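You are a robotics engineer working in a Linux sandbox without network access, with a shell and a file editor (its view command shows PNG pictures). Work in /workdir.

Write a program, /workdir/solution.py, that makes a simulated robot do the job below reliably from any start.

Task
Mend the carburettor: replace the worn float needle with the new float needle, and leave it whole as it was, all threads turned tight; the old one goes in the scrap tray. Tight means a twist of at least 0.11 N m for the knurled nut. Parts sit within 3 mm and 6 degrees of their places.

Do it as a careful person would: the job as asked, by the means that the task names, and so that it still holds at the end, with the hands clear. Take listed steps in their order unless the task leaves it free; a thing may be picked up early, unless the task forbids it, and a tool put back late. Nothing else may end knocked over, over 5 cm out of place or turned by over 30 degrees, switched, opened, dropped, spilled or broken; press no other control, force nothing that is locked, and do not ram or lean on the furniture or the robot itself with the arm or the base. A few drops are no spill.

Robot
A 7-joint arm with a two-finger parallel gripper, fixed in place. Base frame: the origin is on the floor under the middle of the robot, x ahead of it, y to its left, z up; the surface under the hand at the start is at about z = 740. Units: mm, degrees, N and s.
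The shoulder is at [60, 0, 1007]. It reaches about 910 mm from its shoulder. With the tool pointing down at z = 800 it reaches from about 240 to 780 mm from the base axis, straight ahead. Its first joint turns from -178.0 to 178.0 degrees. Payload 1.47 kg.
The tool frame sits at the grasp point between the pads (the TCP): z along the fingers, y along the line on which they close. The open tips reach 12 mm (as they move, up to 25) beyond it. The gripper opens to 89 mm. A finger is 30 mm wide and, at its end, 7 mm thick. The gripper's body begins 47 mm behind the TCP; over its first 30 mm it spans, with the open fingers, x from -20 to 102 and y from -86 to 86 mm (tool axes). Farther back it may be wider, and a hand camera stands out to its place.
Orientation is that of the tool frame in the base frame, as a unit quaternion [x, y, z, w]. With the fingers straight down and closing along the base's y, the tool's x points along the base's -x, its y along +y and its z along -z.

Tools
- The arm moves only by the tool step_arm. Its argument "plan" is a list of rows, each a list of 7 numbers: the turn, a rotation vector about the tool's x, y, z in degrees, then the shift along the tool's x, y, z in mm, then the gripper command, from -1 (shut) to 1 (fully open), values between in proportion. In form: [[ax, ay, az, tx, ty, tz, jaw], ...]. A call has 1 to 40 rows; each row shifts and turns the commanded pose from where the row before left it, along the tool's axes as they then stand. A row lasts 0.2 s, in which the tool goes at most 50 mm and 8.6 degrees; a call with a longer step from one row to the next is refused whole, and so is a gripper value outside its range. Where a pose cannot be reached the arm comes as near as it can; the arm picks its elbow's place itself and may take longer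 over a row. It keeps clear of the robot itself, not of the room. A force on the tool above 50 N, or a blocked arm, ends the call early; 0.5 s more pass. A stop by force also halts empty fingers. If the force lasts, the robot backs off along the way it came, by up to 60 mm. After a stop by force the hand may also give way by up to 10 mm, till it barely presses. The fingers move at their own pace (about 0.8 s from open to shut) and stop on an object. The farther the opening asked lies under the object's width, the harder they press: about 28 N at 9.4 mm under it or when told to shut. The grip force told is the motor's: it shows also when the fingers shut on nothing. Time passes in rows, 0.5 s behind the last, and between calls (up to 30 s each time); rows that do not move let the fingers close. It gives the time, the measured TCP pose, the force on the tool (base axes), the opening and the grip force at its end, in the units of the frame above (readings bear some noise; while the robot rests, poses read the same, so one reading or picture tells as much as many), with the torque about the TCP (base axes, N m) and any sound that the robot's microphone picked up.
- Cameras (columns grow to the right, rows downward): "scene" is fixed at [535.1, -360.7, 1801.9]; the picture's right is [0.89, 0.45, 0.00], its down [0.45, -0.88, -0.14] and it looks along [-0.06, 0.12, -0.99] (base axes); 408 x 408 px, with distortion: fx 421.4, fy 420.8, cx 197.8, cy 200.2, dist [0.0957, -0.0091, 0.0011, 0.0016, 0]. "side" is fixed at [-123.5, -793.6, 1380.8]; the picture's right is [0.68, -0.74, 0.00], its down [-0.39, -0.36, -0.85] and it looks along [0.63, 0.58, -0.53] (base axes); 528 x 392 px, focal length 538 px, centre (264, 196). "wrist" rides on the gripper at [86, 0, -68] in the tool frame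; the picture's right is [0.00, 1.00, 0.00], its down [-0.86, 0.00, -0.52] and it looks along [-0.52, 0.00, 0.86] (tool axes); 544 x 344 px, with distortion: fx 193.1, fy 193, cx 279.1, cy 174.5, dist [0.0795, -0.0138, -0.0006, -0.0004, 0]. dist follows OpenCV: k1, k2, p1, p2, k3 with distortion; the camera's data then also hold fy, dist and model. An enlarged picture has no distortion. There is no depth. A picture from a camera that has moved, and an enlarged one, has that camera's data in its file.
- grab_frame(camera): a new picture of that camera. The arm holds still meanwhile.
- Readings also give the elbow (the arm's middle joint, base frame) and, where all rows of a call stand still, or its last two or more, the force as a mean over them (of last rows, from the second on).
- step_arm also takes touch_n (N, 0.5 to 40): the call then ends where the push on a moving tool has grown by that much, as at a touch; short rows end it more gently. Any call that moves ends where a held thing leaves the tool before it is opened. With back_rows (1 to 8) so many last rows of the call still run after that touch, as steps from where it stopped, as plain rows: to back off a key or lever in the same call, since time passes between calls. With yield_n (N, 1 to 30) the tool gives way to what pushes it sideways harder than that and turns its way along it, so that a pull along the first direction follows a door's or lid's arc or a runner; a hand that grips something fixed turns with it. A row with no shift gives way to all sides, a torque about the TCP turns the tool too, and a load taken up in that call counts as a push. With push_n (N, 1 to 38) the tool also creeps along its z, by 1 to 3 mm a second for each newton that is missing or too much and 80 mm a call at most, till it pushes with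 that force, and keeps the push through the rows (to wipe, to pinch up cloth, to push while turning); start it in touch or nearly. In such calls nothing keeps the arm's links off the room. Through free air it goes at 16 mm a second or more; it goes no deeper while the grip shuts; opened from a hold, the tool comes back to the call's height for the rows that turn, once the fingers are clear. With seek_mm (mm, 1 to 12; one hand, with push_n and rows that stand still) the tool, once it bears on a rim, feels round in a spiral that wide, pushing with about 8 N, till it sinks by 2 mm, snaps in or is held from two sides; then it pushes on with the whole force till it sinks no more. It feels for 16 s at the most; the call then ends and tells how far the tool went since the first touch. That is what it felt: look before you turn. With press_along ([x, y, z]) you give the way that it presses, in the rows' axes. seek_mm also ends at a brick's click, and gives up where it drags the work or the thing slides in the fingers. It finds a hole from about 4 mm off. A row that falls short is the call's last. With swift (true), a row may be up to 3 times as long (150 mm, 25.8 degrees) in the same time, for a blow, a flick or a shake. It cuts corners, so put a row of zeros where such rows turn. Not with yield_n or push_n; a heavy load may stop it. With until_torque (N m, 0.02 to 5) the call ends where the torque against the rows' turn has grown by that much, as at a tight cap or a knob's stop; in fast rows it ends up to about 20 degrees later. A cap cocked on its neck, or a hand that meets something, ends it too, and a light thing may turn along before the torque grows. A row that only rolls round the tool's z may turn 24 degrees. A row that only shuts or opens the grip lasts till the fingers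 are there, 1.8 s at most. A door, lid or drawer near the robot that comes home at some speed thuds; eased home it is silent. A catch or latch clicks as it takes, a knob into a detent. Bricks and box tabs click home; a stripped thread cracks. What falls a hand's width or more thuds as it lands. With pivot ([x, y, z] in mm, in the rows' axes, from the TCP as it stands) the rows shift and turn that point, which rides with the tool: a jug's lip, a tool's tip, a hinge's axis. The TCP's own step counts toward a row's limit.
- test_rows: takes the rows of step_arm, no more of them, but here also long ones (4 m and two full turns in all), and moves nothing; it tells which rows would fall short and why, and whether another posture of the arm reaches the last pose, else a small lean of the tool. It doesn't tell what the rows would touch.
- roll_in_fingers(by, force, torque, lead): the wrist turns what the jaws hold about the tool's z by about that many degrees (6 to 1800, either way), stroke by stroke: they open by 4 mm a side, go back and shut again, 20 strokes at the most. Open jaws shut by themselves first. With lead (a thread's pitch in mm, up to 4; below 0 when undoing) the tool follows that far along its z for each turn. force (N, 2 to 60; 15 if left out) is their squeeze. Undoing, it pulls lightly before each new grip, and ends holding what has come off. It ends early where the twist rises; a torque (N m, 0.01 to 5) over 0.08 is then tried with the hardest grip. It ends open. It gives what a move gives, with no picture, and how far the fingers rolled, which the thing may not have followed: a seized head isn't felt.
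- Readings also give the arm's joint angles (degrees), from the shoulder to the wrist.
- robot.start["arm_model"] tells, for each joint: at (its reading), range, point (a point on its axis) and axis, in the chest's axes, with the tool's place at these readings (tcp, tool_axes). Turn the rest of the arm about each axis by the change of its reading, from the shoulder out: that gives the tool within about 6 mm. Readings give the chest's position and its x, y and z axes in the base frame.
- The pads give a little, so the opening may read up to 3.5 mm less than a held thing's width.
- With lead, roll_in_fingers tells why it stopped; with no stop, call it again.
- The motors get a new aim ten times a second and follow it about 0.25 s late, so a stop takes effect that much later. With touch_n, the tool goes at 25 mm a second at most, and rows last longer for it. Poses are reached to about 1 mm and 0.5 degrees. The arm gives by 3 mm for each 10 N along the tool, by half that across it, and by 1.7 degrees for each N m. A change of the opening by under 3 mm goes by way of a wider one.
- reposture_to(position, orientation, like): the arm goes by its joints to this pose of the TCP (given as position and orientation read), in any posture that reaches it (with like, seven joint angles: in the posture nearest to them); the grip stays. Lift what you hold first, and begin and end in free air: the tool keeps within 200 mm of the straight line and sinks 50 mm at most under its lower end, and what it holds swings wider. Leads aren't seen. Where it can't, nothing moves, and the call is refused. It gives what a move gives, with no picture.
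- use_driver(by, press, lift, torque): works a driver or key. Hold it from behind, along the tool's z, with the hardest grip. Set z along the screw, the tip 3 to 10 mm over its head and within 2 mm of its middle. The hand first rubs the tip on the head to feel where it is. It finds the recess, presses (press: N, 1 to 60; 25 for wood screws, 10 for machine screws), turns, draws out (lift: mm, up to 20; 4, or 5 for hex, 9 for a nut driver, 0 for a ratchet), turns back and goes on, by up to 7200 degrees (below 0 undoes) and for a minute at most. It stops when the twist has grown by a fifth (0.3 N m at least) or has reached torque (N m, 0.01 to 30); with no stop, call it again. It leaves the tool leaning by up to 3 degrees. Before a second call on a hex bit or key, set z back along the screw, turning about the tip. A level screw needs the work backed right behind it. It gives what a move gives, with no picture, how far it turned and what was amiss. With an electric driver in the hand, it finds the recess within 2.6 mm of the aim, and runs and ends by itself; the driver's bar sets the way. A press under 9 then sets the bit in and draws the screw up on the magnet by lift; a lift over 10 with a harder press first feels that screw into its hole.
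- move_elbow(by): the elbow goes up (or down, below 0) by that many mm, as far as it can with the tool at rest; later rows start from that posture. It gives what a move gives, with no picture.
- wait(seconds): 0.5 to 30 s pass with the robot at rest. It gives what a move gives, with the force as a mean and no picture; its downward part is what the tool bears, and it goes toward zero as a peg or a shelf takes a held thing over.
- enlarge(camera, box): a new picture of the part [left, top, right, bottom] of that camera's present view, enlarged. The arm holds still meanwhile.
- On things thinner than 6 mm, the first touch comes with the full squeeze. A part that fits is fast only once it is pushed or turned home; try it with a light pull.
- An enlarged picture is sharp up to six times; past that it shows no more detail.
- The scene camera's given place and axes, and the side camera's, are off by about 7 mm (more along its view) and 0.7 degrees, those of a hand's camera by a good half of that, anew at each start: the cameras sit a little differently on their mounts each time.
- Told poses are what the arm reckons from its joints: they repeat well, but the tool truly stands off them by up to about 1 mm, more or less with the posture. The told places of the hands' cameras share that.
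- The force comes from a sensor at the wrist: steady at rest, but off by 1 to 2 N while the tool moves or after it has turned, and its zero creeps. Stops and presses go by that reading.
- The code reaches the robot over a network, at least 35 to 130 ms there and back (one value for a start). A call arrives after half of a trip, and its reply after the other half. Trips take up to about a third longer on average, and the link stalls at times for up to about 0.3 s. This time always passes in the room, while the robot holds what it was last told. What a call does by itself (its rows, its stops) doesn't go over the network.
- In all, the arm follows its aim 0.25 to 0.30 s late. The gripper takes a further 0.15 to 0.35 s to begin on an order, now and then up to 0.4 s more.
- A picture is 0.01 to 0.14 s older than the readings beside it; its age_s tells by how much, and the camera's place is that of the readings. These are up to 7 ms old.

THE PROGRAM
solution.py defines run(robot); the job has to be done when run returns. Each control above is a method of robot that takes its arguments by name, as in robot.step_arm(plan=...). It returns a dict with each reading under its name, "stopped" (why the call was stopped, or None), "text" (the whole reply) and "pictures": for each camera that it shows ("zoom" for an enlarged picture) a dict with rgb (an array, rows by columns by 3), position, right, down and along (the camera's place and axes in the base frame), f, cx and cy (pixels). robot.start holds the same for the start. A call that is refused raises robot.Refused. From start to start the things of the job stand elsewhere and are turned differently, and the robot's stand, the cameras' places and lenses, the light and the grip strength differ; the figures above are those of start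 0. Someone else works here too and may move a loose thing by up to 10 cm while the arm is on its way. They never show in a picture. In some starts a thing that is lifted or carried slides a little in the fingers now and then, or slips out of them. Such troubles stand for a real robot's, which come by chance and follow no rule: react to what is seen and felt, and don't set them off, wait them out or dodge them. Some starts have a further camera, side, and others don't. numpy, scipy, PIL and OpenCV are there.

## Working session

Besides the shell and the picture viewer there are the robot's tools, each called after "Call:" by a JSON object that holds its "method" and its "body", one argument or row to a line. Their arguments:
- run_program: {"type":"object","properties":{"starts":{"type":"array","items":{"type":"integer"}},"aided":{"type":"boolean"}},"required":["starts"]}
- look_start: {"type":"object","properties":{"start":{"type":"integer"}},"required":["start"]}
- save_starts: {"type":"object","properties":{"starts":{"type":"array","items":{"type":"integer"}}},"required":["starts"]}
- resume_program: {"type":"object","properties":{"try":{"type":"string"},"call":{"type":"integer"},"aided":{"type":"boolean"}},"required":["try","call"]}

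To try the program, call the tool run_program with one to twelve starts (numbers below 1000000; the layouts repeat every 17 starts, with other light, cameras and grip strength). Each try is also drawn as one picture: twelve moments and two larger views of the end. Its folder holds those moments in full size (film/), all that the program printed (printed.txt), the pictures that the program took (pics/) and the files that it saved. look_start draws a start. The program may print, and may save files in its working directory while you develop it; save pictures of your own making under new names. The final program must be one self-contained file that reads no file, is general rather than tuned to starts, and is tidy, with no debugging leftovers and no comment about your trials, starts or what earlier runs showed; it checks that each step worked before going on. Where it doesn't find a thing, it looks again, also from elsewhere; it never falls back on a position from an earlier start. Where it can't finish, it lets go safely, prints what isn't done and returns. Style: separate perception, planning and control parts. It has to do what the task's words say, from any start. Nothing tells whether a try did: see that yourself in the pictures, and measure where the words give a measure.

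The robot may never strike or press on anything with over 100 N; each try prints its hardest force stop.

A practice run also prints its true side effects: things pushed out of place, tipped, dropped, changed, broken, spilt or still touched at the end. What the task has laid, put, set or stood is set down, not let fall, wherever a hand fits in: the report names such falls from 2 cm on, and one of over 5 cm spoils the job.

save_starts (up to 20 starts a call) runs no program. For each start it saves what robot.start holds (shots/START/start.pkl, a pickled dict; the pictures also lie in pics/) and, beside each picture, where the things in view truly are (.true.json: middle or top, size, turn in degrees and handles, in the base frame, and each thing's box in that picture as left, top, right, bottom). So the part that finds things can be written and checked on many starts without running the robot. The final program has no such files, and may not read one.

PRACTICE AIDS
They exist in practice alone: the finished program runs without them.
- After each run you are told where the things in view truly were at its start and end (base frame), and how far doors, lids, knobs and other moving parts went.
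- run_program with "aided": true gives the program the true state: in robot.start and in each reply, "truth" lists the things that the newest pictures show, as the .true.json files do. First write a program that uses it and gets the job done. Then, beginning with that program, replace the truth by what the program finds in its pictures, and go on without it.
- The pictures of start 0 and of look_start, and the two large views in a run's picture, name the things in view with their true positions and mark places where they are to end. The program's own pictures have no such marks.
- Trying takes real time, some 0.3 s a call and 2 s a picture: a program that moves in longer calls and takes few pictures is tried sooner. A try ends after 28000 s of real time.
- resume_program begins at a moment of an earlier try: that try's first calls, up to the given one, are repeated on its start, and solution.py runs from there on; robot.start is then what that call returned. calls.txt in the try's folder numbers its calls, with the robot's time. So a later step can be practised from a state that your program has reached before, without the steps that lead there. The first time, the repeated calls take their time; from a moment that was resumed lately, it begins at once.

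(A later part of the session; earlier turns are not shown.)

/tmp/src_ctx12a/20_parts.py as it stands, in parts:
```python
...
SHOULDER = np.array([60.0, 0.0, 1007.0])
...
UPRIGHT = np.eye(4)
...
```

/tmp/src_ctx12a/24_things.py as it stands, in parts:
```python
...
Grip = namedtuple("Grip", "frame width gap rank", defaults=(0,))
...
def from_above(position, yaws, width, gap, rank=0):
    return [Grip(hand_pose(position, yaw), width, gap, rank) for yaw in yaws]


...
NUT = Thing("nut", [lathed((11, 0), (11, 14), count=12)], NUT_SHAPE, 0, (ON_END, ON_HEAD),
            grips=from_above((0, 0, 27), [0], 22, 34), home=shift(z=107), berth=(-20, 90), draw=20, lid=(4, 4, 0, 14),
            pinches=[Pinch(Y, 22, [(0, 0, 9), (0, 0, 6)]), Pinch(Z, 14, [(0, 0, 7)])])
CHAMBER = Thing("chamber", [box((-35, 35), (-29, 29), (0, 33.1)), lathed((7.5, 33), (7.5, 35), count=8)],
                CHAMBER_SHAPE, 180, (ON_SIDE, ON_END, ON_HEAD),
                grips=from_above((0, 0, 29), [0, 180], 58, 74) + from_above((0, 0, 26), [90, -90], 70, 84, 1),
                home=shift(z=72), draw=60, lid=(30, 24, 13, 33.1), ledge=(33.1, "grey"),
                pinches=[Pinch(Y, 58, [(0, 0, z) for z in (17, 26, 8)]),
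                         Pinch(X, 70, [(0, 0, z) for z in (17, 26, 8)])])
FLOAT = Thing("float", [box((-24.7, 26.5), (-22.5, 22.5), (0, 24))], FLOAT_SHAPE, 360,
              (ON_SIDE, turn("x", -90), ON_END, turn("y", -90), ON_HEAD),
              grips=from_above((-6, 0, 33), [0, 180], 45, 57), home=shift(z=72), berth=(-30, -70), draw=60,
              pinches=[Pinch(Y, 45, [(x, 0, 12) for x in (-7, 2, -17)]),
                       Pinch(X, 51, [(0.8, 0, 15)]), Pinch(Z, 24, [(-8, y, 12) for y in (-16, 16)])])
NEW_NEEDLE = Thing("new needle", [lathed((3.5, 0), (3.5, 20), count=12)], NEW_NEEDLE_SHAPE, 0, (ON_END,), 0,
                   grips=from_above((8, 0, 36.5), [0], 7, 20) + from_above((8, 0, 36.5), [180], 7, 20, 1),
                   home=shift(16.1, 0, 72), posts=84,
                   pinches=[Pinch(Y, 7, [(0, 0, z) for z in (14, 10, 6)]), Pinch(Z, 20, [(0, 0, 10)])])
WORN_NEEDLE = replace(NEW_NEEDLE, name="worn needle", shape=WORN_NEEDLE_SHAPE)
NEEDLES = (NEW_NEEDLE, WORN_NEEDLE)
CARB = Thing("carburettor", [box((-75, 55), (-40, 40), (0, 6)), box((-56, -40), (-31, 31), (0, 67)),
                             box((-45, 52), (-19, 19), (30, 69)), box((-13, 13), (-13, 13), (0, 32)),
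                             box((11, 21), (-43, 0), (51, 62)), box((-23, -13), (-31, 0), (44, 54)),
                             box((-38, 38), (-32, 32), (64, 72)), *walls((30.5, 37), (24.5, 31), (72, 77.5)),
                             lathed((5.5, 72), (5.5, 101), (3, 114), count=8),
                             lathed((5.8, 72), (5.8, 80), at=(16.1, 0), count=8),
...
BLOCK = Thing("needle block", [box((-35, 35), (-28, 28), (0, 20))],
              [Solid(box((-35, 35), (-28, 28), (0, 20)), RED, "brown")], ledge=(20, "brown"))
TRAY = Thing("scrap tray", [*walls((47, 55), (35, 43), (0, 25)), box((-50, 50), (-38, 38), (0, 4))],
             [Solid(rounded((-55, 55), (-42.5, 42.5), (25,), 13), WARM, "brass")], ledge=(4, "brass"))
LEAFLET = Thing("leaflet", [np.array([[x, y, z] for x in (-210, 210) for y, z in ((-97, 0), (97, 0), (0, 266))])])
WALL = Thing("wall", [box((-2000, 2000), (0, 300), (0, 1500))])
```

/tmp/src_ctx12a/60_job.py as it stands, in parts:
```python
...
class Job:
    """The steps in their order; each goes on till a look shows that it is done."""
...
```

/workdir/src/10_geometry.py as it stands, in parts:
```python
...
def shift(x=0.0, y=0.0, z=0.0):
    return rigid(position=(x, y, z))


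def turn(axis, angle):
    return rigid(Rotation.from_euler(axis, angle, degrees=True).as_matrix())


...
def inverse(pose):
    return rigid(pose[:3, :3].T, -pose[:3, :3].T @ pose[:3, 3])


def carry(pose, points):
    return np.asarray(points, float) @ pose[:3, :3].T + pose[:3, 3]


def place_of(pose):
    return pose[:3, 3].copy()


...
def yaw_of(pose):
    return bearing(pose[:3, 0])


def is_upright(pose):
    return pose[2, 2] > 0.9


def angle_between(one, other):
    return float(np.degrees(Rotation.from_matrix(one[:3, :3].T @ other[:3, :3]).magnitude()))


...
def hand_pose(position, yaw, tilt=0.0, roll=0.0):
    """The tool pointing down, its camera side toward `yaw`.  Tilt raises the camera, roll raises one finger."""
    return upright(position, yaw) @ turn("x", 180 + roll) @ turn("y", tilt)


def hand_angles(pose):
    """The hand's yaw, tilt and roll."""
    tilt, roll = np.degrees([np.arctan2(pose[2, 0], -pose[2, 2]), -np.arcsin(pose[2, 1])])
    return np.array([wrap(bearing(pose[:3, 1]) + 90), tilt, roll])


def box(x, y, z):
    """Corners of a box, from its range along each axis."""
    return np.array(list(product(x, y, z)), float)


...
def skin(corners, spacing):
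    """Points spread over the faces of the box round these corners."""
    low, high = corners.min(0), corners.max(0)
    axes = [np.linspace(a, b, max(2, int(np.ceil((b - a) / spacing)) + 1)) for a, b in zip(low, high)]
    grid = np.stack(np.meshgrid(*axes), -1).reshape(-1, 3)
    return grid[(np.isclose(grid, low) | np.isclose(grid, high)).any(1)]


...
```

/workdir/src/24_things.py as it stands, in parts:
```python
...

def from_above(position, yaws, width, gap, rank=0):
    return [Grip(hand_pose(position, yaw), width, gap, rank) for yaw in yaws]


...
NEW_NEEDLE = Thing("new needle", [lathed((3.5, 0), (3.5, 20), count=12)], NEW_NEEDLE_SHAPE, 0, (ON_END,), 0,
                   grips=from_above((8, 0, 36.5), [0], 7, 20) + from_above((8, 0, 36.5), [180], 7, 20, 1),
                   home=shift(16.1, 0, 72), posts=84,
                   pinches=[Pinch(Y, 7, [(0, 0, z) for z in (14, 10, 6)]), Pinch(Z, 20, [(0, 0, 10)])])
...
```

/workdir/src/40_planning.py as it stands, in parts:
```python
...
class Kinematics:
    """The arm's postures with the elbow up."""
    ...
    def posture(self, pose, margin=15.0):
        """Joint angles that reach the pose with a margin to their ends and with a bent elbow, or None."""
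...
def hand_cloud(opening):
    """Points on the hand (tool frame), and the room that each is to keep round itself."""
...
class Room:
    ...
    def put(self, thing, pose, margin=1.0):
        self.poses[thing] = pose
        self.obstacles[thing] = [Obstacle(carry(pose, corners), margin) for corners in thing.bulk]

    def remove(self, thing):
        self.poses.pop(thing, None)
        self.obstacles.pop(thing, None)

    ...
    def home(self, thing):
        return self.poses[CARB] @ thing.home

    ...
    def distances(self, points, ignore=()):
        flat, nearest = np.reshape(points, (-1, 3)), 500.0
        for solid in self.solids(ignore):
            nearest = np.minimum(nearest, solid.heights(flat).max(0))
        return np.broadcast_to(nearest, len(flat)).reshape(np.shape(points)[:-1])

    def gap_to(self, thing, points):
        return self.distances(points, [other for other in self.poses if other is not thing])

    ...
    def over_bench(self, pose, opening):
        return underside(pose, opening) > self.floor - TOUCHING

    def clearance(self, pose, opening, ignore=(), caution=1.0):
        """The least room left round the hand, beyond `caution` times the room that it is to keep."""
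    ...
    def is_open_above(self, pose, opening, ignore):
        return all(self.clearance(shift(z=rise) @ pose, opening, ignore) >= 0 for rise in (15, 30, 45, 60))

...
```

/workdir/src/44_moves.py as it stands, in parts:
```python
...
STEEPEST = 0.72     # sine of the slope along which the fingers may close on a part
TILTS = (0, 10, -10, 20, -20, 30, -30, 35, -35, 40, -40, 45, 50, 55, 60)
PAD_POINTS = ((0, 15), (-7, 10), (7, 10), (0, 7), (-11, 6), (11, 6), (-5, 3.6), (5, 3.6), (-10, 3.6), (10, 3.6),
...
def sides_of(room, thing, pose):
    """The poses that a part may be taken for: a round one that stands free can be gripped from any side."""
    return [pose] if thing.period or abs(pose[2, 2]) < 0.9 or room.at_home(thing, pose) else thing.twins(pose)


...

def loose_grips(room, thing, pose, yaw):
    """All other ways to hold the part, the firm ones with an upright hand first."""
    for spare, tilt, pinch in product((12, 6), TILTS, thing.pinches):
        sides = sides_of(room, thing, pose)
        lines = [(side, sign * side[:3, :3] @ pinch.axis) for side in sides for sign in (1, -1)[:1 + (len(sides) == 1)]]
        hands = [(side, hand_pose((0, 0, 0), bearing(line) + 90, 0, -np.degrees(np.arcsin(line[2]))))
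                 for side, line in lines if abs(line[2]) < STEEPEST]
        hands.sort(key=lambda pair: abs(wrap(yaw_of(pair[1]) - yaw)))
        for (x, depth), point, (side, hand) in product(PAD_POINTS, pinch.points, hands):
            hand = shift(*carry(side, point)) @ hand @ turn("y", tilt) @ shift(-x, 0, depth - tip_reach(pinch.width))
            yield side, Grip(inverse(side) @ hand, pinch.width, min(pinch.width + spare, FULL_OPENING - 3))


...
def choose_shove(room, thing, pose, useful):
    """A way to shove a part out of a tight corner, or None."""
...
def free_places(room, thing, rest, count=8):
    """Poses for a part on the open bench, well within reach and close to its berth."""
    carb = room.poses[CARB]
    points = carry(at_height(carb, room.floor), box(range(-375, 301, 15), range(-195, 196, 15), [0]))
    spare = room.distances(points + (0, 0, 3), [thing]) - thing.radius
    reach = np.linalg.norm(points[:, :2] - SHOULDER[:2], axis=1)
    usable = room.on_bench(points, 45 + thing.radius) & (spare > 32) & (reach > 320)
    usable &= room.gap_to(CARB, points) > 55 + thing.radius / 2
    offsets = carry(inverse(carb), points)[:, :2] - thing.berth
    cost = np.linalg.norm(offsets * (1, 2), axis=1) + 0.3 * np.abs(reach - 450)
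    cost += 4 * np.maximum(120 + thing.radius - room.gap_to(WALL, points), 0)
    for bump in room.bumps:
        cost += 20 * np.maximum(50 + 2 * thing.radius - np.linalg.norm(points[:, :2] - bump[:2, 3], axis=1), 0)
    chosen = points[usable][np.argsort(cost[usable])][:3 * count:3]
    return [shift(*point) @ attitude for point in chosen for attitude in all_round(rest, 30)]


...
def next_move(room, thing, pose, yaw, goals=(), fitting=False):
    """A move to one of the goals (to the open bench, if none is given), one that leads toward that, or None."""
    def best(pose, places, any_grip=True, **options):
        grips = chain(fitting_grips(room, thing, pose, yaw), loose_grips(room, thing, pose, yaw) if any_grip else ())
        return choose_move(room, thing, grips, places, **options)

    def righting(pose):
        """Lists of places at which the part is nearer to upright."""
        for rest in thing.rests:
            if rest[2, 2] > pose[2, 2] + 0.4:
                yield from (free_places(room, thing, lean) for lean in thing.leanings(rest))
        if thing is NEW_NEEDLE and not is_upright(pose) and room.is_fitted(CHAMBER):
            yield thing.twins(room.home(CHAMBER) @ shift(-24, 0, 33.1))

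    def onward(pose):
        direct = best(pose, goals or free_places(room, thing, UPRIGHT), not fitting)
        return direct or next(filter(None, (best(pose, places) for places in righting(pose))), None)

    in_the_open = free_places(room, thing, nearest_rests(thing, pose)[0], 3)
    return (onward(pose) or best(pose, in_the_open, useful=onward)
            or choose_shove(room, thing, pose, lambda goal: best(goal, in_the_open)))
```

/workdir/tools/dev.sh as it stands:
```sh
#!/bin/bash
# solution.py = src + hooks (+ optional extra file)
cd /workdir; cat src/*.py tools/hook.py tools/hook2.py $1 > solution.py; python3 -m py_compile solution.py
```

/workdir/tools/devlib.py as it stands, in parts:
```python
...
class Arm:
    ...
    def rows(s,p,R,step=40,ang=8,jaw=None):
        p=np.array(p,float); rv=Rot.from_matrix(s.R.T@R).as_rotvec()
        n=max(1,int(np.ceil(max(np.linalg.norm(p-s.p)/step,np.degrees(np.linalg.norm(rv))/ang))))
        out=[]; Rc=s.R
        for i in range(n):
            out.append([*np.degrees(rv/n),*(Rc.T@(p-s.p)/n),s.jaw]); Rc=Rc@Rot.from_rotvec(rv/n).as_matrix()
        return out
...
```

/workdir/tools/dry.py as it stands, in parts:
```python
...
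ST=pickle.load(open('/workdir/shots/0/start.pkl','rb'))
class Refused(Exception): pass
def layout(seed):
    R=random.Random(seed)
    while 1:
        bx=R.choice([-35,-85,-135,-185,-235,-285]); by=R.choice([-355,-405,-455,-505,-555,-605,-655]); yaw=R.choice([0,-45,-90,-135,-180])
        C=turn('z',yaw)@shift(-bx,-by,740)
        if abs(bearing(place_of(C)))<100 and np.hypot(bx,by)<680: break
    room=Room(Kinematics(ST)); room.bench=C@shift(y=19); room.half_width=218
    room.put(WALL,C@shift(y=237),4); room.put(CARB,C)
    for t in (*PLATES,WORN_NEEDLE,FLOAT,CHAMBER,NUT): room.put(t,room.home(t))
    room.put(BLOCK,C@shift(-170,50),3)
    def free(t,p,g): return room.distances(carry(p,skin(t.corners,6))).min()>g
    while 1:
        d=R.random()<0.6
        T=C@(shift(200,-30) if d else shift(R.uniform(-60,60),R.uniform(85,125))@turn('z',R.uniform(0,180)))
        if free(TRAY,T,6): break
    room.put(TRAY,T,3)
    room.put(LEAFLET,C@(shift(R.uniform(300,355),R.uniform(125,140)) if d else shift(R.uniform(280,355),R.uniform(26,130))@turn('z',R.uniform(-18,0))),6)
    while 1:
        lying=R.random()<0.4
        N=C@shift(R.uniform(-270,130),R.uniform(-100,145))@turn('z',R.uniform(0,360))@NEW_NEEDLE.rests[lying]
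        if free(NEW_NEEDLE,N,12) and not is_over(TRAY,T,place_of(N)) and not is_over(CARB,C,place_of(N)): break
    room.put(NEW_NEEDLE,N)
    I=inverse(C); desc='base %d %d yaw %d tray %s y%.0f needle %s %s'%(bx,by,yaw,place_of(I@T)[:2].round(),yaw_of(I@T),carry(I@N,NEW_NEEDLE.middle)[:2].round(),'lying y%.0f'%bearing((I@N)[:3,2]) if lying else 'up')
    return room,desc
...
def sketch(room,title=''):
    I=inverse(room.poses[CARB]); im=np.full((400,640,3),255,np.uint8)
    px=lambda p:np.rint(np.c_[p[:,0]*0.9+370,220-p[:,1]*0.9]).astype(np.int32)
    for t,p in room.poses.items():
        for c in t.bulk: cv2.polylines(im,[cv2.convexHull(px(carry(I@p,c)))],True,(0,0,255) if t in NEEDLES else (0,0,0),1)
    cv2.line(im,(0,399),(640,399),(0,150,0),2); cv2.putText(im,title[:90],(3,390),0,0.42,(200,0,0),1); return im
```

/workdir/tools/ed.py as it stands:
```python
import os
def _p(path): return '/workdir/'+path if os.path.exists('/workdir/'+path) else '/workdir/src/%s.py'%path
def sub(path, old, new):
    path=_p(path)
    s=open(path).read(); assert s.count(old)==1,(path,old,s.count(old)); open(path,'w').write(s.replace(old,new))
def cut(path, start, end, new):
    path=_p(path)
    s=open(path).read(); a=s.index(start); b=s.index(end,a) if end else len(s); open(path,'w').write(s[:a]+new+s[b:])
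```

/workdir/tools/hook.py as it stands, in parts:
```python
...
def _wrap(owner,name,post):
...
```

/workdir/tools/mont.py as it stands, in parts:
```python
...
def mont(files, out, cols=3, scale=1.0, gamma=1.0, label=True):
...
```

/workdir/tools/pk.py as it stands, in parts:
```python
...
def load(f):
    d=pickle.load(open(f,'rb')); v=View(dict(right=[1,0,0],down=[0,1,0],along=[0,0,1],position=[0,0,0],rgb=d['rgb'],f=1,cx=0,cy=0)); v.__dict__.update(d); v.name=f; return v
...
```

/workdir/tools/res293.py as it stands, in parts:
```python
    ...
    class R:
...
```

```bash
cd /workdir && grep -vE "spot|note_loose" runs/055_start293/said.txt | cut -c1-200 | head -40
```

```text
[8 t541] calibrate 0.74 [ 85.1  -0.7 -66.5]
[12 t547] confirm chamber 0.40 [-1.2  0.3 70.5] y1 up1.00 err [ 20.2 -73.2  40. ] d003
[12 t547] askew chamber 0.51 [ 1.5  8.7 74.8] y28 up0.70 err [ 30.  -64.   39.1] plausible [0, 0, 0] d003
[31 t575] recognise chamber 0.24 [-353.4 -197.5   35. ] y91 up0.00 err [-160.   278.6  -13. ] true tilt 59 next 0.23/0 d016
[31 t575] propped chamber true tilt 59 d016: 
[37 t588] recognise chamber 0.27 [ 347.5 -197.5   35. ] y90 up0.00 err [-160.  -422.6  -13. ] true tilt 59 next 0.25/0 d018
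[37 t588] propped chamber true tilt 59 d018: 
[41 t600] recognise chamber 0.00   true tilt 59 next - d020
[41 t600] propped chamber true tilt 59 d020: 
[46 t610] confirm chamber 0.47 [-2.7  0.2 69.6] y0 up1.00 err [ 20.2 -72.   39.1] d022
[46 t610] askew chamber 0.61 [-1.4 15.7 70.4] y-179 up0.96 err [ 31.1 -74.   39.3] plausible [0, 0, 0] d022
[50 t623] askew chamber 0.62 [ 1.   9.9 67.4] y24 up0.70 err [ 27.8 -63.7  31.6] plausible [0, 0, 0] d024
[52 t637] try_travel NO WAY
[52 t637] recognise chamber 0.27 [-33.5 -22.7  41. ] y-155 up0.00 err [-10.2 -25.7  -7. ] true tilt 59 next 0.26/0 d026
[52 t637] propped chamber true tilt 59 d026: 
[56 t646] recognise chamber 0.00   true tilt 59 next - d027
[56 t646] propped chamber true tilt 59 d027: 
[60 t656] recognise chamber 0.32 [-44.5  -9.7  41. ] y-143 up0.00 err [ -0.2 -16.4  -7. ] true tilt 59 next 0.31/0 d029
[60 t656] propped chamber true tilt 59 d029: 0.53 [-85.9 -28.6  55.4] y159 up-0.51 err [ 0.1 -1.4 -1.5] props 1 plausible 1 | 0.46 [-86.  -32.5  51.8] y102 up-0.51 err [-3.9 -1.4 -5. ] props 1 plausib
[66 t673] take chamber yaw 69 tilt 0 roll -43 op 70.1
[70 t679] slide_in_hand chamber 0.64 shift [ 0.7 -0.   3.7] d031
[73 t685] lower chamber [-180.2  -68.8   29. ] y120 up0.00 yaw 30 tilt 44 roll 0 short 0.1
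[79 t695] recognise chamber 0.58 [-181.6  -69.7   28.8] y120 up0.00 err [ 1.1 -1.5 -0.2] true tilt 90 next 0.58/0 d032
[83 t703] confirm float 0.50 [-0.1 -0.4 71. ] y1 up1.00 err [-0.3  0.2 -1. ] d034
[88 t714] take chamber yaw 30 tilt 0 roll -0 op 70.1
[90 t718] slide_in_hand chamber 0.50 shift [ 0.6 -0.   0. ] d036
[92 t723] lower chamber [-305.4    0.     9. ] y90 up0.95 yaw -0 tilt 72 roll 0 short 0.2
[98 t734] recognise chamber 0.64 [-305.7   -0.    34.6] y-90 up-1.00 err [-0.  -0.3  0.1] true tilt 180 next 0.62/1 d037
[102 t743] confirm float 0.52 [ 0.  -0.3 71.2] y1 up1.00 err [-0.1 -0.  -0.8] d039
[107 t755] take chamber yaw -0 tilt -20 roll -0 op 70.1
[109 t760] slide_in_hand chamber 0.60 shift [-0.8  0.   0.6] d041
[111 t764] lower chamber [-317.5    0.    29. ] y90 up0.00 yaw -0 tilt 70 roll -0 short 0.9
[117 t775] recognise chamber 0.61 [-317.     0.2   28.8] y90 up0.00 err [ 0.2 -0.5 -0.2] true tilt 90 next 0.61/0 d042
[121 t784] confirm float 0.52 [-0.2 -0.2 71.4] y1 up1.00 err [-0.1  0.1 -0.6] d044
[126 t796] take chamber yaw -0 tilt -20 roll -0 op 70.1
[128 t800] slide_in_hand chamber 0.44 shift [-0.6  0.   0.2] d046
[130 t804] lower chamber [-300.    0.    0.] y90 up1.00 yaw -0 tilt 70 roll -0 short 1.0
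[136 t815] recognise chamber 0.62 [-300.     0.1   -0.2] y90 up1.00 err [ 0.1 -1.   0.3] true tilt 0 next 0.49/-1 d047
[140 t824] confirm float 0.52 [-0.1 -0.3 71.4] y1 up1.00 err [-0.1 -0.1 -0.6] d049
[145 t837] take chamber yaw 90 tilt 0 roll -0 op 57.9
```

```bash
cd /workdir && cat tools/rooms.py | head -30; python3 - <<'E'
import sys; sys.path.insert(0,'/workdir/tools')
from rooms import *
F={}
for run in sorted(glob.glob('/workdir/runs/04[3469]_start*')+glob.glob('/workdir/runs/051_start*')):
    s=int(run.split('start')[1]); fs=sorted(glob.glob(run+'/d*_inspect_newneedle.pkl'))
    if fs: F.setdefault(s%17,[]).append(fs[0])
for L in sorted(F):
    for f in F[L][:2]:
        v=load(f); P=v.poses; I=inverse(P['carburettor'])
        d=lambda n:('%s y%.0f'%(place_of(I@P[n])[:2].round(),yaw_of(I@P[n]))) if n in P else '-'
        print(L,'base',place_of(I)[:2].round(),'%.0f'%yaw_of(P['carburettor']),'| tray',d('scrap tray'),'| leaf',d('leaflet'),'| needle',d('new needle'),'up%.0f'%P['new needle'][2,2])
E
```

```text
from pk import *
import time
ALL={t.name:t for t in (NUT,CHAMBER,FLOAT,NEW_NEEDLE,WORN_NEEDLE,CARB,BLOCK,TRAY,LEAFLET,WALL)}
def room_of(f):
    v=load(f); s=int(f.split('_start')[1].split('/')[0])
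    st=pickle.load(open(f'/workdir/shots/{s%17}/start.pkl','rb'))
    r=Room(Kinematics(st)); r.floor=v.floor
    for n,p in v.poses.items():
        if n in ALL: r.put(ALL[n],p,{'wall':4,'leaflet':6,'scrap tray':3,'needle block':3}.get(n,1))
    for t in PLATES: r.put(t,r.home(t))
    r.half_width=218; r.bench=v.poses['wall']@shift(y=-218)
    return r,v
def rel(r,p):
    q=inverse(r.poses[CARB])@p; return '%s y%.0f up%.2f'%(q[:3,3].round(0),yaw_of(q),q[2,2])
0 base [-135. -455.] -90 | tray [24. 92.] y179 | leaf [330. 130.] y177 | needle [-237.   92.] y90 up1
1 base [ -86. -555.] -45 | tray - | leaf [355. 129.] y180 | needle [ 119. -192.] y45 up1
1 base [ -84. -555.] -45 | tray [195. -30.] y179 | leaf [354. 126.] y-180 | needle [ 32. -85.] y165 up0
2 base [ -86. -455.] -90 | tray [195. -30.] y180 | leaf [298. 140.] y180 | needle [-220.   -2.] y90 up1
2 base [ -86. -455.] -90 | tray [196. -30.] y180 | leaf [300. 142.] y180 | needle [-219.   -2.] y90 up1
3 base [-238. -503.] -45 | tray [-32. 105.] y107 | leaf [353.  34.] y162 | needle [-207.  133.] y45 up1
3 base [-234. -504.] -45 | tray [-31. 107.] y107 | leaf [355.  38.] y162 | needle [-206.  133.] y45 up1
4 base [ -87. -455.] -90 | tray [199. -30.] y179 | leaf [330. 135.] y180 | needle [100. -31.] y-90 up0
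4 base [ -86. -455.] -90 | tray [198. -31.] y179 | leaf [327. 133.] y180 | needle [ 99. -32.] y-90 up0
5 base [-186. -405.] -90 | tray [198. -31.] y179 | leaf [334. 132.] y180 | needle [-165.  134.] y90 up1
5 base [-185. -406.] -90 | tray [197. -33.] y180 | leaf [335. 132.] y-180 | needle [-165.  129.] y90 up1
6 base [-137. -554.] -45 | tray [197. -31.] y180 | leaf [342. 131.] y180 | needle [ 12. -86.] y45 up1
6 base [-137. -554.] -45 | tray [197. -28.] y179 | leaf [337. 134.] y180 | needle [ 13. -81.] y45 up1
7 base [-133. -506.] -45 | tray [-25. 116.] y87 | leaf [279. 117.] y-180 | needle [ 96. -27.] y45 up1
7 base [-136. -505.] -45 | tray [-25. 112.] y87 | leaf [279. 114.] y180 | needle [ 96. -32.] y45 up1
8 base [-137. -555.] -45 | tray [-13. 104.] y76 | leaf [288.  27.] y162 | needle [-67. -51.] y45 up1
8 base [-136. -554.] -45 | tray [-13. 104.] y76 | leaf [287.  26.] y162 | needle [-66. -52.] y45 up1
9 base [-236. -404.] -90 | tray [195. -33.] y180 | leaf [345. 139.] y180 | needle [-251.   35.] y90 up1
9 base [-236. -405.] -90 | tray [197. -31.] y179 | leaf [344. 141.] y180 | needle [-250.   37.] y90 up1
10 base [-184. -506.] -0 | tray [198. -30.] y-0 | leaf [343. 143.] y0 | needle [-77.  53.] y150 up0
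10 base [-184. -506.] -0 | tray [196. -28.] y-0 | leaf [344. 144.] y0 | needle [-77.  56.] y150 up0
11 base [-235. -455.] -90 | tray [198. -29.] y180 | leaf [333. 138.] y180 | needle [-146.  -25.] y90 up1
11 base [-236. -454.] -90 | tray [195. -32.] y179 | leaf [333. 134.] y180 | needle [-147.  -27.] y90 up1
12 base [-235. -455.] -135 | tray [198. -29.] y179 | leaf [353. 125.] y-180 | needle [-72. -43.] y135 up1
12 base [-236. -454.] -135 | tray [195. -30.] y179 | leaf [352. 125.] y180 | needle [-74. -44.] y135 up1
13 base [ -87. -554.] -45 | tray [196. -32.] y180 | leaf [351. 140.] y180 | needle [ 268. -196.] y45 up1
14 base [ -86. -504.] -45 | tray [197. -31.] y179 | leaf [340. 133.] y180 | needle [-90.  -1.] y165 up0
15 base [-186. -405.] -90 | tray [193. -29.] y179 | leaf [314. 135.] y177 | needle [-132.  -70.] y90 up1
16 base [-186. -605.] -45 | tray [  6. 110.] y99 | leaf [335. 118.] y174 | needle [-159.  -43.] y45 up1
16 base [-186. -604.] -45 | tray [  7. 107.] y99 | leaf [334. 111.] y174 | needle [-158.  -45.] y45 up1
```

```bash
cd /workdir && python3 - <<'E'
import sys; sys.path.insert(0,'tools')
from ed import *
cut('tools/dry.py',"    while 1:\n        d=R.random()<0.6","    while 1:\n        lying",'''    while 1:
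        room.remove(TRAY); d=R.random()<0.5
        T=C@(shift(198,-30) if d else shift(R.uniform(-50,40),R.uniform(88,125))@turn('z',R.uniform(0,180)))
        if not free(TRAY,T,6): continue
        room.put(TRAY,T,3)
        L=C@(shift(R.uniform(295,358),R.uniform(120,144)) if d else shift(R.uniform(278,358),R.uniform(24,135))@turn('z',R.uniform(-19,0)))
        if room.distances(carry(L,skin(box((-210,210),(-97,97),(0,10)),6)),[WALL]).min()>8: break
    room.put(LEAFLET,L,6)
''')
sub('tools/dry.py',"desc='base %d %d yaw %d tray %s y%.0f needle %s %s'%(bx,by,yaw,place_of(I@T)[:2].round(),yaw_of(I@T),","desc='base %d %d yaw %d tray %s y%.0f leaf %s y%.0f needle %s %s'%(bx,by,yaw,place_of(I@T)[:2].round(),yaw_of(I@T),place_of(I@L)[:2].round(),yaw_of(I@L),")
E
OMP_NUM_THREADS=1 timeout 570 python3 tools/dry.py 100 200 2>&1 | cut -c1-330
```

```text
105 FAIL stand the new needle ready: the hand cannot get at the new needle | base -35 -355 yaw -90 tray [198. -30.] y0 leaf [351. 122.] y0 needle [102. 107.] lying y-138 | [] moves 0 shoves 0 cpu 5
106 FAIL put the new needle in: too many tries went wrong | base -285 -505 yaw 0 tray [ -3. 106.] y172 leaf [299.  31.] y-4 needle [-95.  81.] up | [] moves 16 shoves 12 cpu 263
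107 FAIL put the new needle in: too many tries went wrong | base -85 -555 yaw -180 tray [-12. 108.] y22 leaf [302.  28.] y-6 needle [112. -84.] lying y68 | [] moves 20 shoves 13 cpu 277
120 ok | base -235 -405 yaw -45 tray [198. -30.] y0 leaf [315. 125.] y0 needle [-194.  123.] lying y-94 | [] moves 10 shoves 0 cpu 8
125 ok | base -135 -555 yaw -45 tray [198. -30.] y0 leaf [333. 135.] y0 needle [ 14. -62.] lying y-178 | [] moves 13 shoves 1 cpu 11
136 ok | base -35 -505 yaw -135 tray [198. -30.] y-0 leaf [358. 137.] y-0 needle [-192.  137.] lying y-77 | [] moves 10 shoves 0 cpu 8
139 ok | base -35 -605 yaw -180 tray [ 30. 123.] y118 leaf [338.  85.] y-9 needle [-196.  114.] lying y-168 | [] moves 10 shoves 0 cpu 9
140 ok | base -35 -355 yaw -90 tray [198. -30.] y0 leaf [341. 136.] y0 needle [-64. 145.] lying y137 | [] moves 10 shoves 0 cpu 22
143 FAIL survey: there is no clear way for the hand | base -85 -655 yaw 0 tray [198. -30.] y0 leaf [304. 122.] y0 needle [-214.  -69.] up | [] moves 0 shoves 0 cpu 0
149 ok | base -35 -355 yaw -90 tray [198. -30.] y0 leaf [297. 121.] y0 needle [-231.   21.] lying y23 | [] moves 10 shoves 0 cpu 15
151 ok | base -285 -505 yaw -45 tray [198. -30.] y0 leaf [313. 129.] y0 needle [-74. -82.] lying y39 | [] moves 10 shoves 0 cpu 8
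157 ok | base -235 -505 yaw -45 tray [198. -30.] y0 leaf [297. 128.] y0 needle [-215.  -56.] lying y-95 | [] moves 10 shoves 0 cpu 8
163 ok | base -235 -555 yaw -135 tray [-34. 120.] y142 leaf [295.  47.] y-3 needle [-242.   27.] up | ['range 145'] moves 7 shoves 0 cpu 5
165 ok | base -35 -355 yaw -135 tray [198. -30.] y-0 leaf [310. 124.] y-0 needle [ 58. 136.] lying y19 | [] moves 10 shoves 0 cpu 16
166 ok | base -85 -605 yaw -180 tray [198. -30.] y0 leaf [296. 140.] y0 needle [-202.  -97.] lying y-74 | [] moves 10 shoves 0 cpu 9
167 FAIL undo the nut: there is no room to set the nut down | base -85 -655 yaw 0 tray [198. -30.] y0 leaf [315. 141.] y0 needle [-237.   82.] up | [] moves 1 shoves 0 cpu 8
169 FAIL stand the new needle ready: the hand cannot get at the new needle | base -85 -555 yaw -180 tray [198. -30.] y0 leaf [345. 128.] y0 needle [80. 41.] lying y138 | [] moves 0 shoves 0 cpu 6
```

```bash
cd /workdir && pgrep -af dry.py; cp -r src /tmp/src_ctx12b; cat > /tmp/a.py <<'E'
import sys; sys.path.insert(0,'/workdir/tools')
from dry import *
ims=[]
for s in (105,169,106,107,143,167):
    room,desc=layout(s); im=sketch(room,'%d %s'%(s,desc[:22])); sh=carry(inverse(room.poses[CARB]),SHOULDER); cv2.putText(im,'shoulder %s'%sh[:2].round(),(3,15),0,0.5,(200,0,0),1); ims.append(im)
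mont(ims,'/tmp/m.png',3,0.8)
for s in (106,107):
    room,desc=layout(s); print(desc)
    for t in (NUT,CHAMBER,FLOAT,WORN_NEEDLE): room.remove(t)
    for g in NEW_NEEDLE.grips:
        hand=room.home(NEW_NEEDLE)@g.frame
        cloud,m=hand_cloud(g.gap); d=room.gap_to(LEAFLET,carry(hand,cloud))
        print(g.rank,[round(room.clearance(hand@shift(z=-b),g.gap,[NEW_NEEDLE],1.0),1) for b in (0,15,30,60)],cloud[(d-m).argmin()],(d-m).min(),room.kinematics.posture(hand,-50))
E
OMP_NUM_THREADS=1 python3 /tmp/a.py
```

```text
base -285 -505 yaw 0 tray [ -3. 106.] y172 leaf [299.  31.] y-4 needle [-95.  81.] up
0 [-19.2, -14.1, -8.9, 1.4] [107. -17. -63.] -19.20282000000003 [ 63.73  25.04   0.   103.89   0.02  51.04  63.74]
1 [-3.7, -3.7, -0.1, 8.8] [-57.    17.   -91.25] -3.6604000000000383 [  63.71   25.09    0.    103.79   -0.01   51.14 -116.25]
base -85 -555 yaw -180 tray [-12. 108.] y22 leaf [302.  28.] y-6 needle [112. -84.] lying y68
0 [-14.2, -9.0, -3.9, 6.4] [107. -17. -63.] -14.172979999999967 [-106.96   28.08    0.     99.14    0.01   52.75   73.06]
1 [-2.0, 2.1, 7.2, 12.4] [-57.  17. -80.] -2.0484599999999347 [-106.98   28.13    0.     99.04   -0.01   52.85 -106.95]
```

View /tmp/m.png

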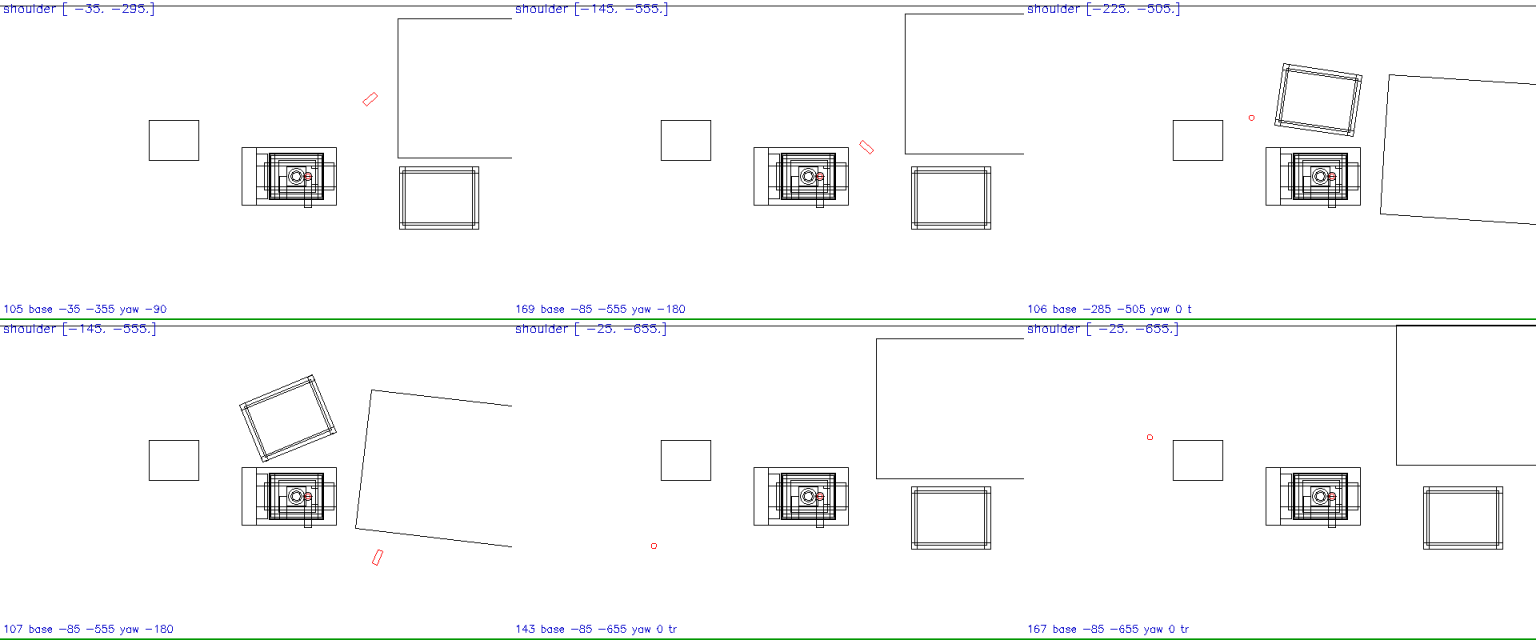

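```bash
cd /workdir && cat > /tmp/a.py <<'E'
import sys; sys.path.insert(0,'/workdir/tools')
from dry import *
K=Kinematics(ST)
for z in (765,800,850,900):
    print(z,[max(r for r in range(400,800,5) if K.posture(hand_pose((60+r,0,z),0),m) is not None) for m in (15,3)])
E
OMP_NUM_THREADS=1 python3 /tmp/a.py
cat > /tmp/e.py <<'E'
import sys; sys.path.insert(0,'/workdir/tools')
from ed import *
sub('24_things','''def from_above(position, yaws, width, gap, rank=0):
    return [Grip(hand_pose(position, yaw), width, gap, rank) for yaw in yaws]''','''def from_above(position, yaws, width, gap, rank=0, tilt=0):
    return [Grip(hand_pose(position, yaw, tilt), width, gap, rank) for yaw in yaws]''')
sub('24_things','''                   grips=from_above((8, 0, 36.5), [0], 7, 20) + from_above((8, 0, 36.5), [180], 7, 20, 1),
''','''                   grips=[*from_above((8, 0, 36.5), [0], 7, 20), *from_above((8, 0, 36.5), [180], 7, 20, 1),
                          *from_above((6.5, 0, 36.5), [180], 7, 20, 2, tilt=-7)],
''')
cut('44_moves','def loose_grips(','        lines = [',
'''def loose_grips(room, thing, pose, yaw):
    """All other ways to hold the part, the firm ones with an upright hand first.

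    A lying needle can also be taken a little askew, since it swings into line as the fingers close.
    """
    middle = shift(*carry(pose, thing.middle))
    skews = (18, -18) if thing in NEEDLES and not is_upright(pose) else ()
    for spare, tilt, pinch, skew in chain(product((12, 6), TILTS, thing.pinches, [0]),
                                          product([12], TILTS, thing.pinches[:1], skews)):
        sides = sides_of(room, thing, middle @ turn("z", skew) @ inverse(middle) @ pose)
''')
sub('44_moves','''    return (onward(pose) or best(pose, in_the_open, useful=onward)
            or choose_shove(room, thing, pose, lambda goal: best(goal, in_the_open)))''','''    move = onward(pose) or best(pose, in_the_open, useful=onward)
    if move or best(pose, in_the_open):
        return move
    return choose_shove(room, thing, pose, lambda goal: best(goal, in_the_open))''')
sub('44_moves','(spare > 32) & (reach > 320)','(spare > 32) & (reach > 320) & (reach < 670)')
E
python3 /tmp/e.py; OMP_NUM_THREADS=1 timeout 500 python3 tools/dry.py x 105 169 106 107 143 167 125 2>&1 | cut -c1-300
```

```text
765 [720, 720]
800 [720, 720]
850 [710, 715]
900 [705, 705]
105 FAIL stand the new needle ready: the hand cannot get at the new needle | base -35 -355 yaw -90 tray [198. -30.] y0 leaf [351. 122.] y0 needle [102. 107.] lying y-138 | [] moves 0 shoves 0 cpu 8
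169 FAIL stand the new needle ready: the hand cannot get at the new needle | base -85 -555 yaw -180 tray [198. -30.] y0 leaf [345. 128.] y0 needle [80. 41.] lying y138 | [] moves 0 shoves 0 cpu 7
106 ok | base -285 -505 yaw 0 tray [ -3. 106.] y172 leaf [299.  31.] y-4 needle [-95.  81.] up | [] moves 7 shoves 0 cpu 6
107 ok | base -85 -555 yaw -180 tray [-12. 108.] y22 leaf [302.  28.] y-6 needle [112. -84.] lying y68 | [] moves 10 shoves 0 cpu 11
143 FAIL take the float out: the hand cannot get at the float | base -85 -655 yaw 0 tray [198. -30.] y0 leaf [304. 122.] y0 needle [-214.  -69.] up | [] moves 2 shoves 0 cpu 2
167 ok | base -85 -655 yaw 0 tray [198. -30.] y0 leaf [315. 141.] y0 needle [-237.   82.] up | [] moves 8 shoves 0 cpu 13
125 ok | base -135 -555 yaw -45 tray [198. -30.] y0 leaf [333. 135.] y0 needle [ 14. -62.] lying y-178 | [] moves 10 shoves 0 cpu 9
4 ok of 7
```

```bash
cd /workdir && cat > /tmp/a.py <<'E'
import sys; sys.path.insert(0,'/workdir/tools')
from dry import *
names={t:t.name for t in (CARB,CHAMBER,NUT,LEAFLET,TRAY,WALL,BLOCK)}
for s in (105,169):
    room,desc=layout(s); print(desc); I=inverse(room.poses[CARB]); pose=room.poses[NEW_NEEDLE]; rows=[]
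    for src,g in loose_grips(room,NEW_NEEDLE,pose,0):
        hand=src@g.frame
        if not room.over_bench(hand,g.width): continue
        cl=min(room.clearance(hand@shift(z=-b),o,[NEW_NEEDLE]) for b,o in ((0,g.gap),(0,g.width),(15,g.gap),(30,g.gap)))
        cloud,m=hand_cloud(round(g.gap)); c=carry(hand,cloud)
        worst=min(names,key=lambda t:(room.gap_to(t,c)-m).min())
        rows.append((round(cl,1),hand_angles(I@hand).round(),g.gap,worst.name,cloud[(room.gap_to(worst,c)-m).argmin()].round(),room.kinematics.posture(hand) is not None,room.is_open_above(hand@shift(z=-30),g.gap,[NEW_NEEDLE])))
    rows.sort(key=lambda r:-r[0]); seen=set()
    for r in rows:
        k=tuple(r[1])
        if k not in seen and len(seen)<7: seen.add(k); print(*r)
room,desc=layout(143); I=inverse(room.poses[CARB])
for t in (NUT,CHAMBER,FLOAT):
    P=free_places(room,t,UPRIGHT); print(t.name,[place_of(I@p)[:2].round() for p in P[::12]])
    m=next_move(room,t,room.home(t),0); print(m and place_of(I@m.goal))
    if m: room.put(t,m.goal)
for g in FLOAT.grips:
    h=room.home(FLOAT)@g.frame; print(room.kinematics.posture(h,-50),room.clearance(h,g.gap,[FLOAT]))
E
OMP_NUM_THREADS=1 python3 /tmp/a.py
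```

```text
base -35 -355 yaw -90 tray [198. -30.] y0 leaf [351. 122.] y0 needle [102. 107.] lying y-138
-3.1 [-156.  -20.   -0.] 19 leaflet [-57. -17. -80.] True True
-3.9 [-156.  -30.   -0.] 19 carburettor [ 107.  -17. -105.] True False
-6.1 [-156.  -35.   -0.] 19 chamber [  30.  -52. -114.] True False
-7.5 [-156.  -40.   -0.] 19 chamber [  30.  -52. -114.] True False
-9.2 [24. 40. -0.] 19 leaflet [107.  17. -63.] True True
-13.4 [60. 35. -0.] 19 chamber [ -57.  -17. -114.] False False
-14.8 [-156.    0.   -0.] 19 leaflet [ -57.  -17. -125.] True False
base -85 -555 yaw -180 tray [198. -30.] y0 leaf [345. 128.] y0 needle [80. 41.] lying y138
-2.1 [120.  50.  -0.] 19 carburettor [  8. -56. -40.] True True
-2.7 [120.  55.  -0.] 19 scrap tray [-57.   6. -80.] True True
-4.6 [156.   0.  -0.] 19 carburettor [ 30. -52. -50.] True False
-5.1 [-24.   0.  -0.] 19 leaflet [  30.  -52. -101.] True False
-5.7 [-24.  10.  -0.] 19 chamber [-23.  52. -76.] True True
-6.3 [120.  40.  -0.] 19 carburettor [  8. -56. -40.] True True
-6.3 [120.  45.  -0.] 19 carburettor [  8. -56. -40.] True True
nut [array([-150.,  -30.]), array([-150.,  -45.]), array([-165.,  -60.]), array([-165.,  -75.]), array([ -75., -105.]), array([-270.,  -45.]), array([  90., -105.]), array([-150., -105.])]
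[-150.  -30.    0.]
chamber [array([-300.,  -45.]), array([-300.,  -90.]), array([-315.,  -90.]), array([-330.,  -90.]), array([-345.,  -90.]), array([-345., -105.]), array([-375.,  -90.])]
[-300.  -45.    0.]
float []
None
[88.33 43.5   0.   74.37  0.   62.08 88.35] 6.872867083610345
[ 88.3   43.55   0.    74.26  -0.    62.19 -91.67] 6.872867083610345
```

```bash
cd /workdir && python3 - <<'E'
import sys; sys.path.insert(0,'tools')
from ed import *
sub('44_moves','45, 50, 55, 60)','45, 50, 55, 60, 25, -25, 15, -15)')
sub('44_moves','(reach < 670)','(reach < 700)')
E
OMP_NUM_THREADS=1 timeout 100 python3 tools/dry.py x 105 169 143 167 2>&1 | cut -c1-300
OMP_NUM_THREADS=1 timeout 450 python3 tools/dry.py 170 250 2>&1 | grep -v "\[\] moves 10 shoves 0" | cut -c1-300
```

```text
105 FAIL stand the new needle ready: the hand cannot get at the new needle | base -35 -355 yaw -90 tray [198. -30.] y0 leaf [351. 122.] y0 needle [102. 107.] lying y-138 | [] moves 0 shoves 0 cpu 12
169 FAIL stand the new needle ready: the hand cannot get at the new needle | base -85 -555 yaw -180 tray [198. -30.] y0 leaf [345. 128.] y0 needle [80. 41.] lying y138 | [] moves 0 shoves 0 cpu 7
143 FAIL take the float out: the hand cannot get at the float | base -85 -655 yaw 0 tray [198. -30.] y0 leaf [304. 122.] y0 needle [-214.  -69.] up | [] moves 2 shoves 0 cpu 2
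167 ok | base -85 -655 yaw 0 tray [198. -30.] y0 leaf [315. 141.] y0 needle [-237.   82.] up | [] moves 8 shoves 0 cpu 12
1 ok of 4
186 FAIL put the new needle in: too many tries went wrong | base -135 -605 yaw -135 tray [ 20. 125.] y85 leaf [288.  25.] y-4 needle [-93. -90.] up | ['range 115'] moves 16 shoves 0 cpu 297
187 FAIL stand the new needle ready: the hand cannot get at the new needle | base -135 -655 yaw -135 tray [-36. 118.] y147 leaf [322.  79.] y-6 needle [36. 74.] lying y94 | [] moves 0 shoves 0 cpu 6
200 ok | base -35 -405 yaw 0 tray [198. -30.] y0 leaf [349. 126.] y0 needle [-94. -59.] lying y6 | [] moves 12 shoves 0 cpu 10
224 FAIL stand the new needle ready: the hand cannot get at the new needle | base -35 -655 yaw -45 tray [198. -30.] y0 leaf [357. 143.] y0 needle [95. 63.] lying y47 | [] moves 0 shoves 0 cpu 10
244 ok | base -285 -505 yaw -135 tray [ -8. 101.] y178 leaf [290.  60.] y-2 needle [-131.   -2.] lying y177 | ['range 135'] moves 10 shoves 0 cpu 13
77 ok of 80
```

```bash
cd /workdir && cat > /tmp/a.py <<'E'
import sys; sys.path.insert(0,'/workdir/tools')
from dry import *
for s in (105,169,187,224):
    room,desc=layout(s); print(desc); I=inverse(room.poses[CARB]); pose=room.poses[NEW_NEEDLE]; goals=[]
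    t0=time.time(); choose_shove(room,NEW_NEEDLE,pose,lambda g:goals.append(g)); print(time.time()-t0,[place_of(I@g)[:2].round().tolist() for g in goals])
E
OMP_NUM_THREADS=1 timeout 300 python3 /tmp/a.py
```

```text
base -35 -355 yaw -90 tray [198. -30.] y0 leaf [351. 122.] y0 needle [102. 107.] lying y-138
3.778434991836548 []
base -85 -555 yaw -180 tray [198. -30.] y0 leaf [345. 128.] y0 needle [80. 41.] lying y138
3.5271201133728027 []
base -135 -655 yaw -135 tray [-36. 118.] y147 leaf [322.  79.] y-6 needle [36. 74.] lying y94
1.681882381439209 []
base -35 -655 yaw -45 tray [198. -30.] y0 leaf [357. 143.] y0 needle [95. 63.] lying y47
5.4893128871917725 []
```

```bash
cd /workdir && cp -r src /tmp/src_ctx12c && cat > tools/force.py <<'E'

# ---- dev experiment: use the fall-back grips wherever they can be used
NEW_NEEDLE.grips=WORN_NEEDLE.grips=NEW_NEEDLE.grips[2:]
_lg=loose_grips
def loose_grips(room,thing,pose,yaw):
    g=list(_lg(room,thing,pose,yaw))
    if thing in NEEDLES and not is_upright(pose): g.sort(key=lambda p:angle_between(p[0],pose)<5)
    return g
_wrap(Handler,'take',lambda r,s,t,src,g:'SKEW gap %.0f rank %d'%(g.gap,g.rank) if t in NEEDLES else None)
_S=Job.steps
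Job.steps=lambda job:_S(job)[:8]
E
tools/dev.sh tools/force.py
```

```text
(no output)
```

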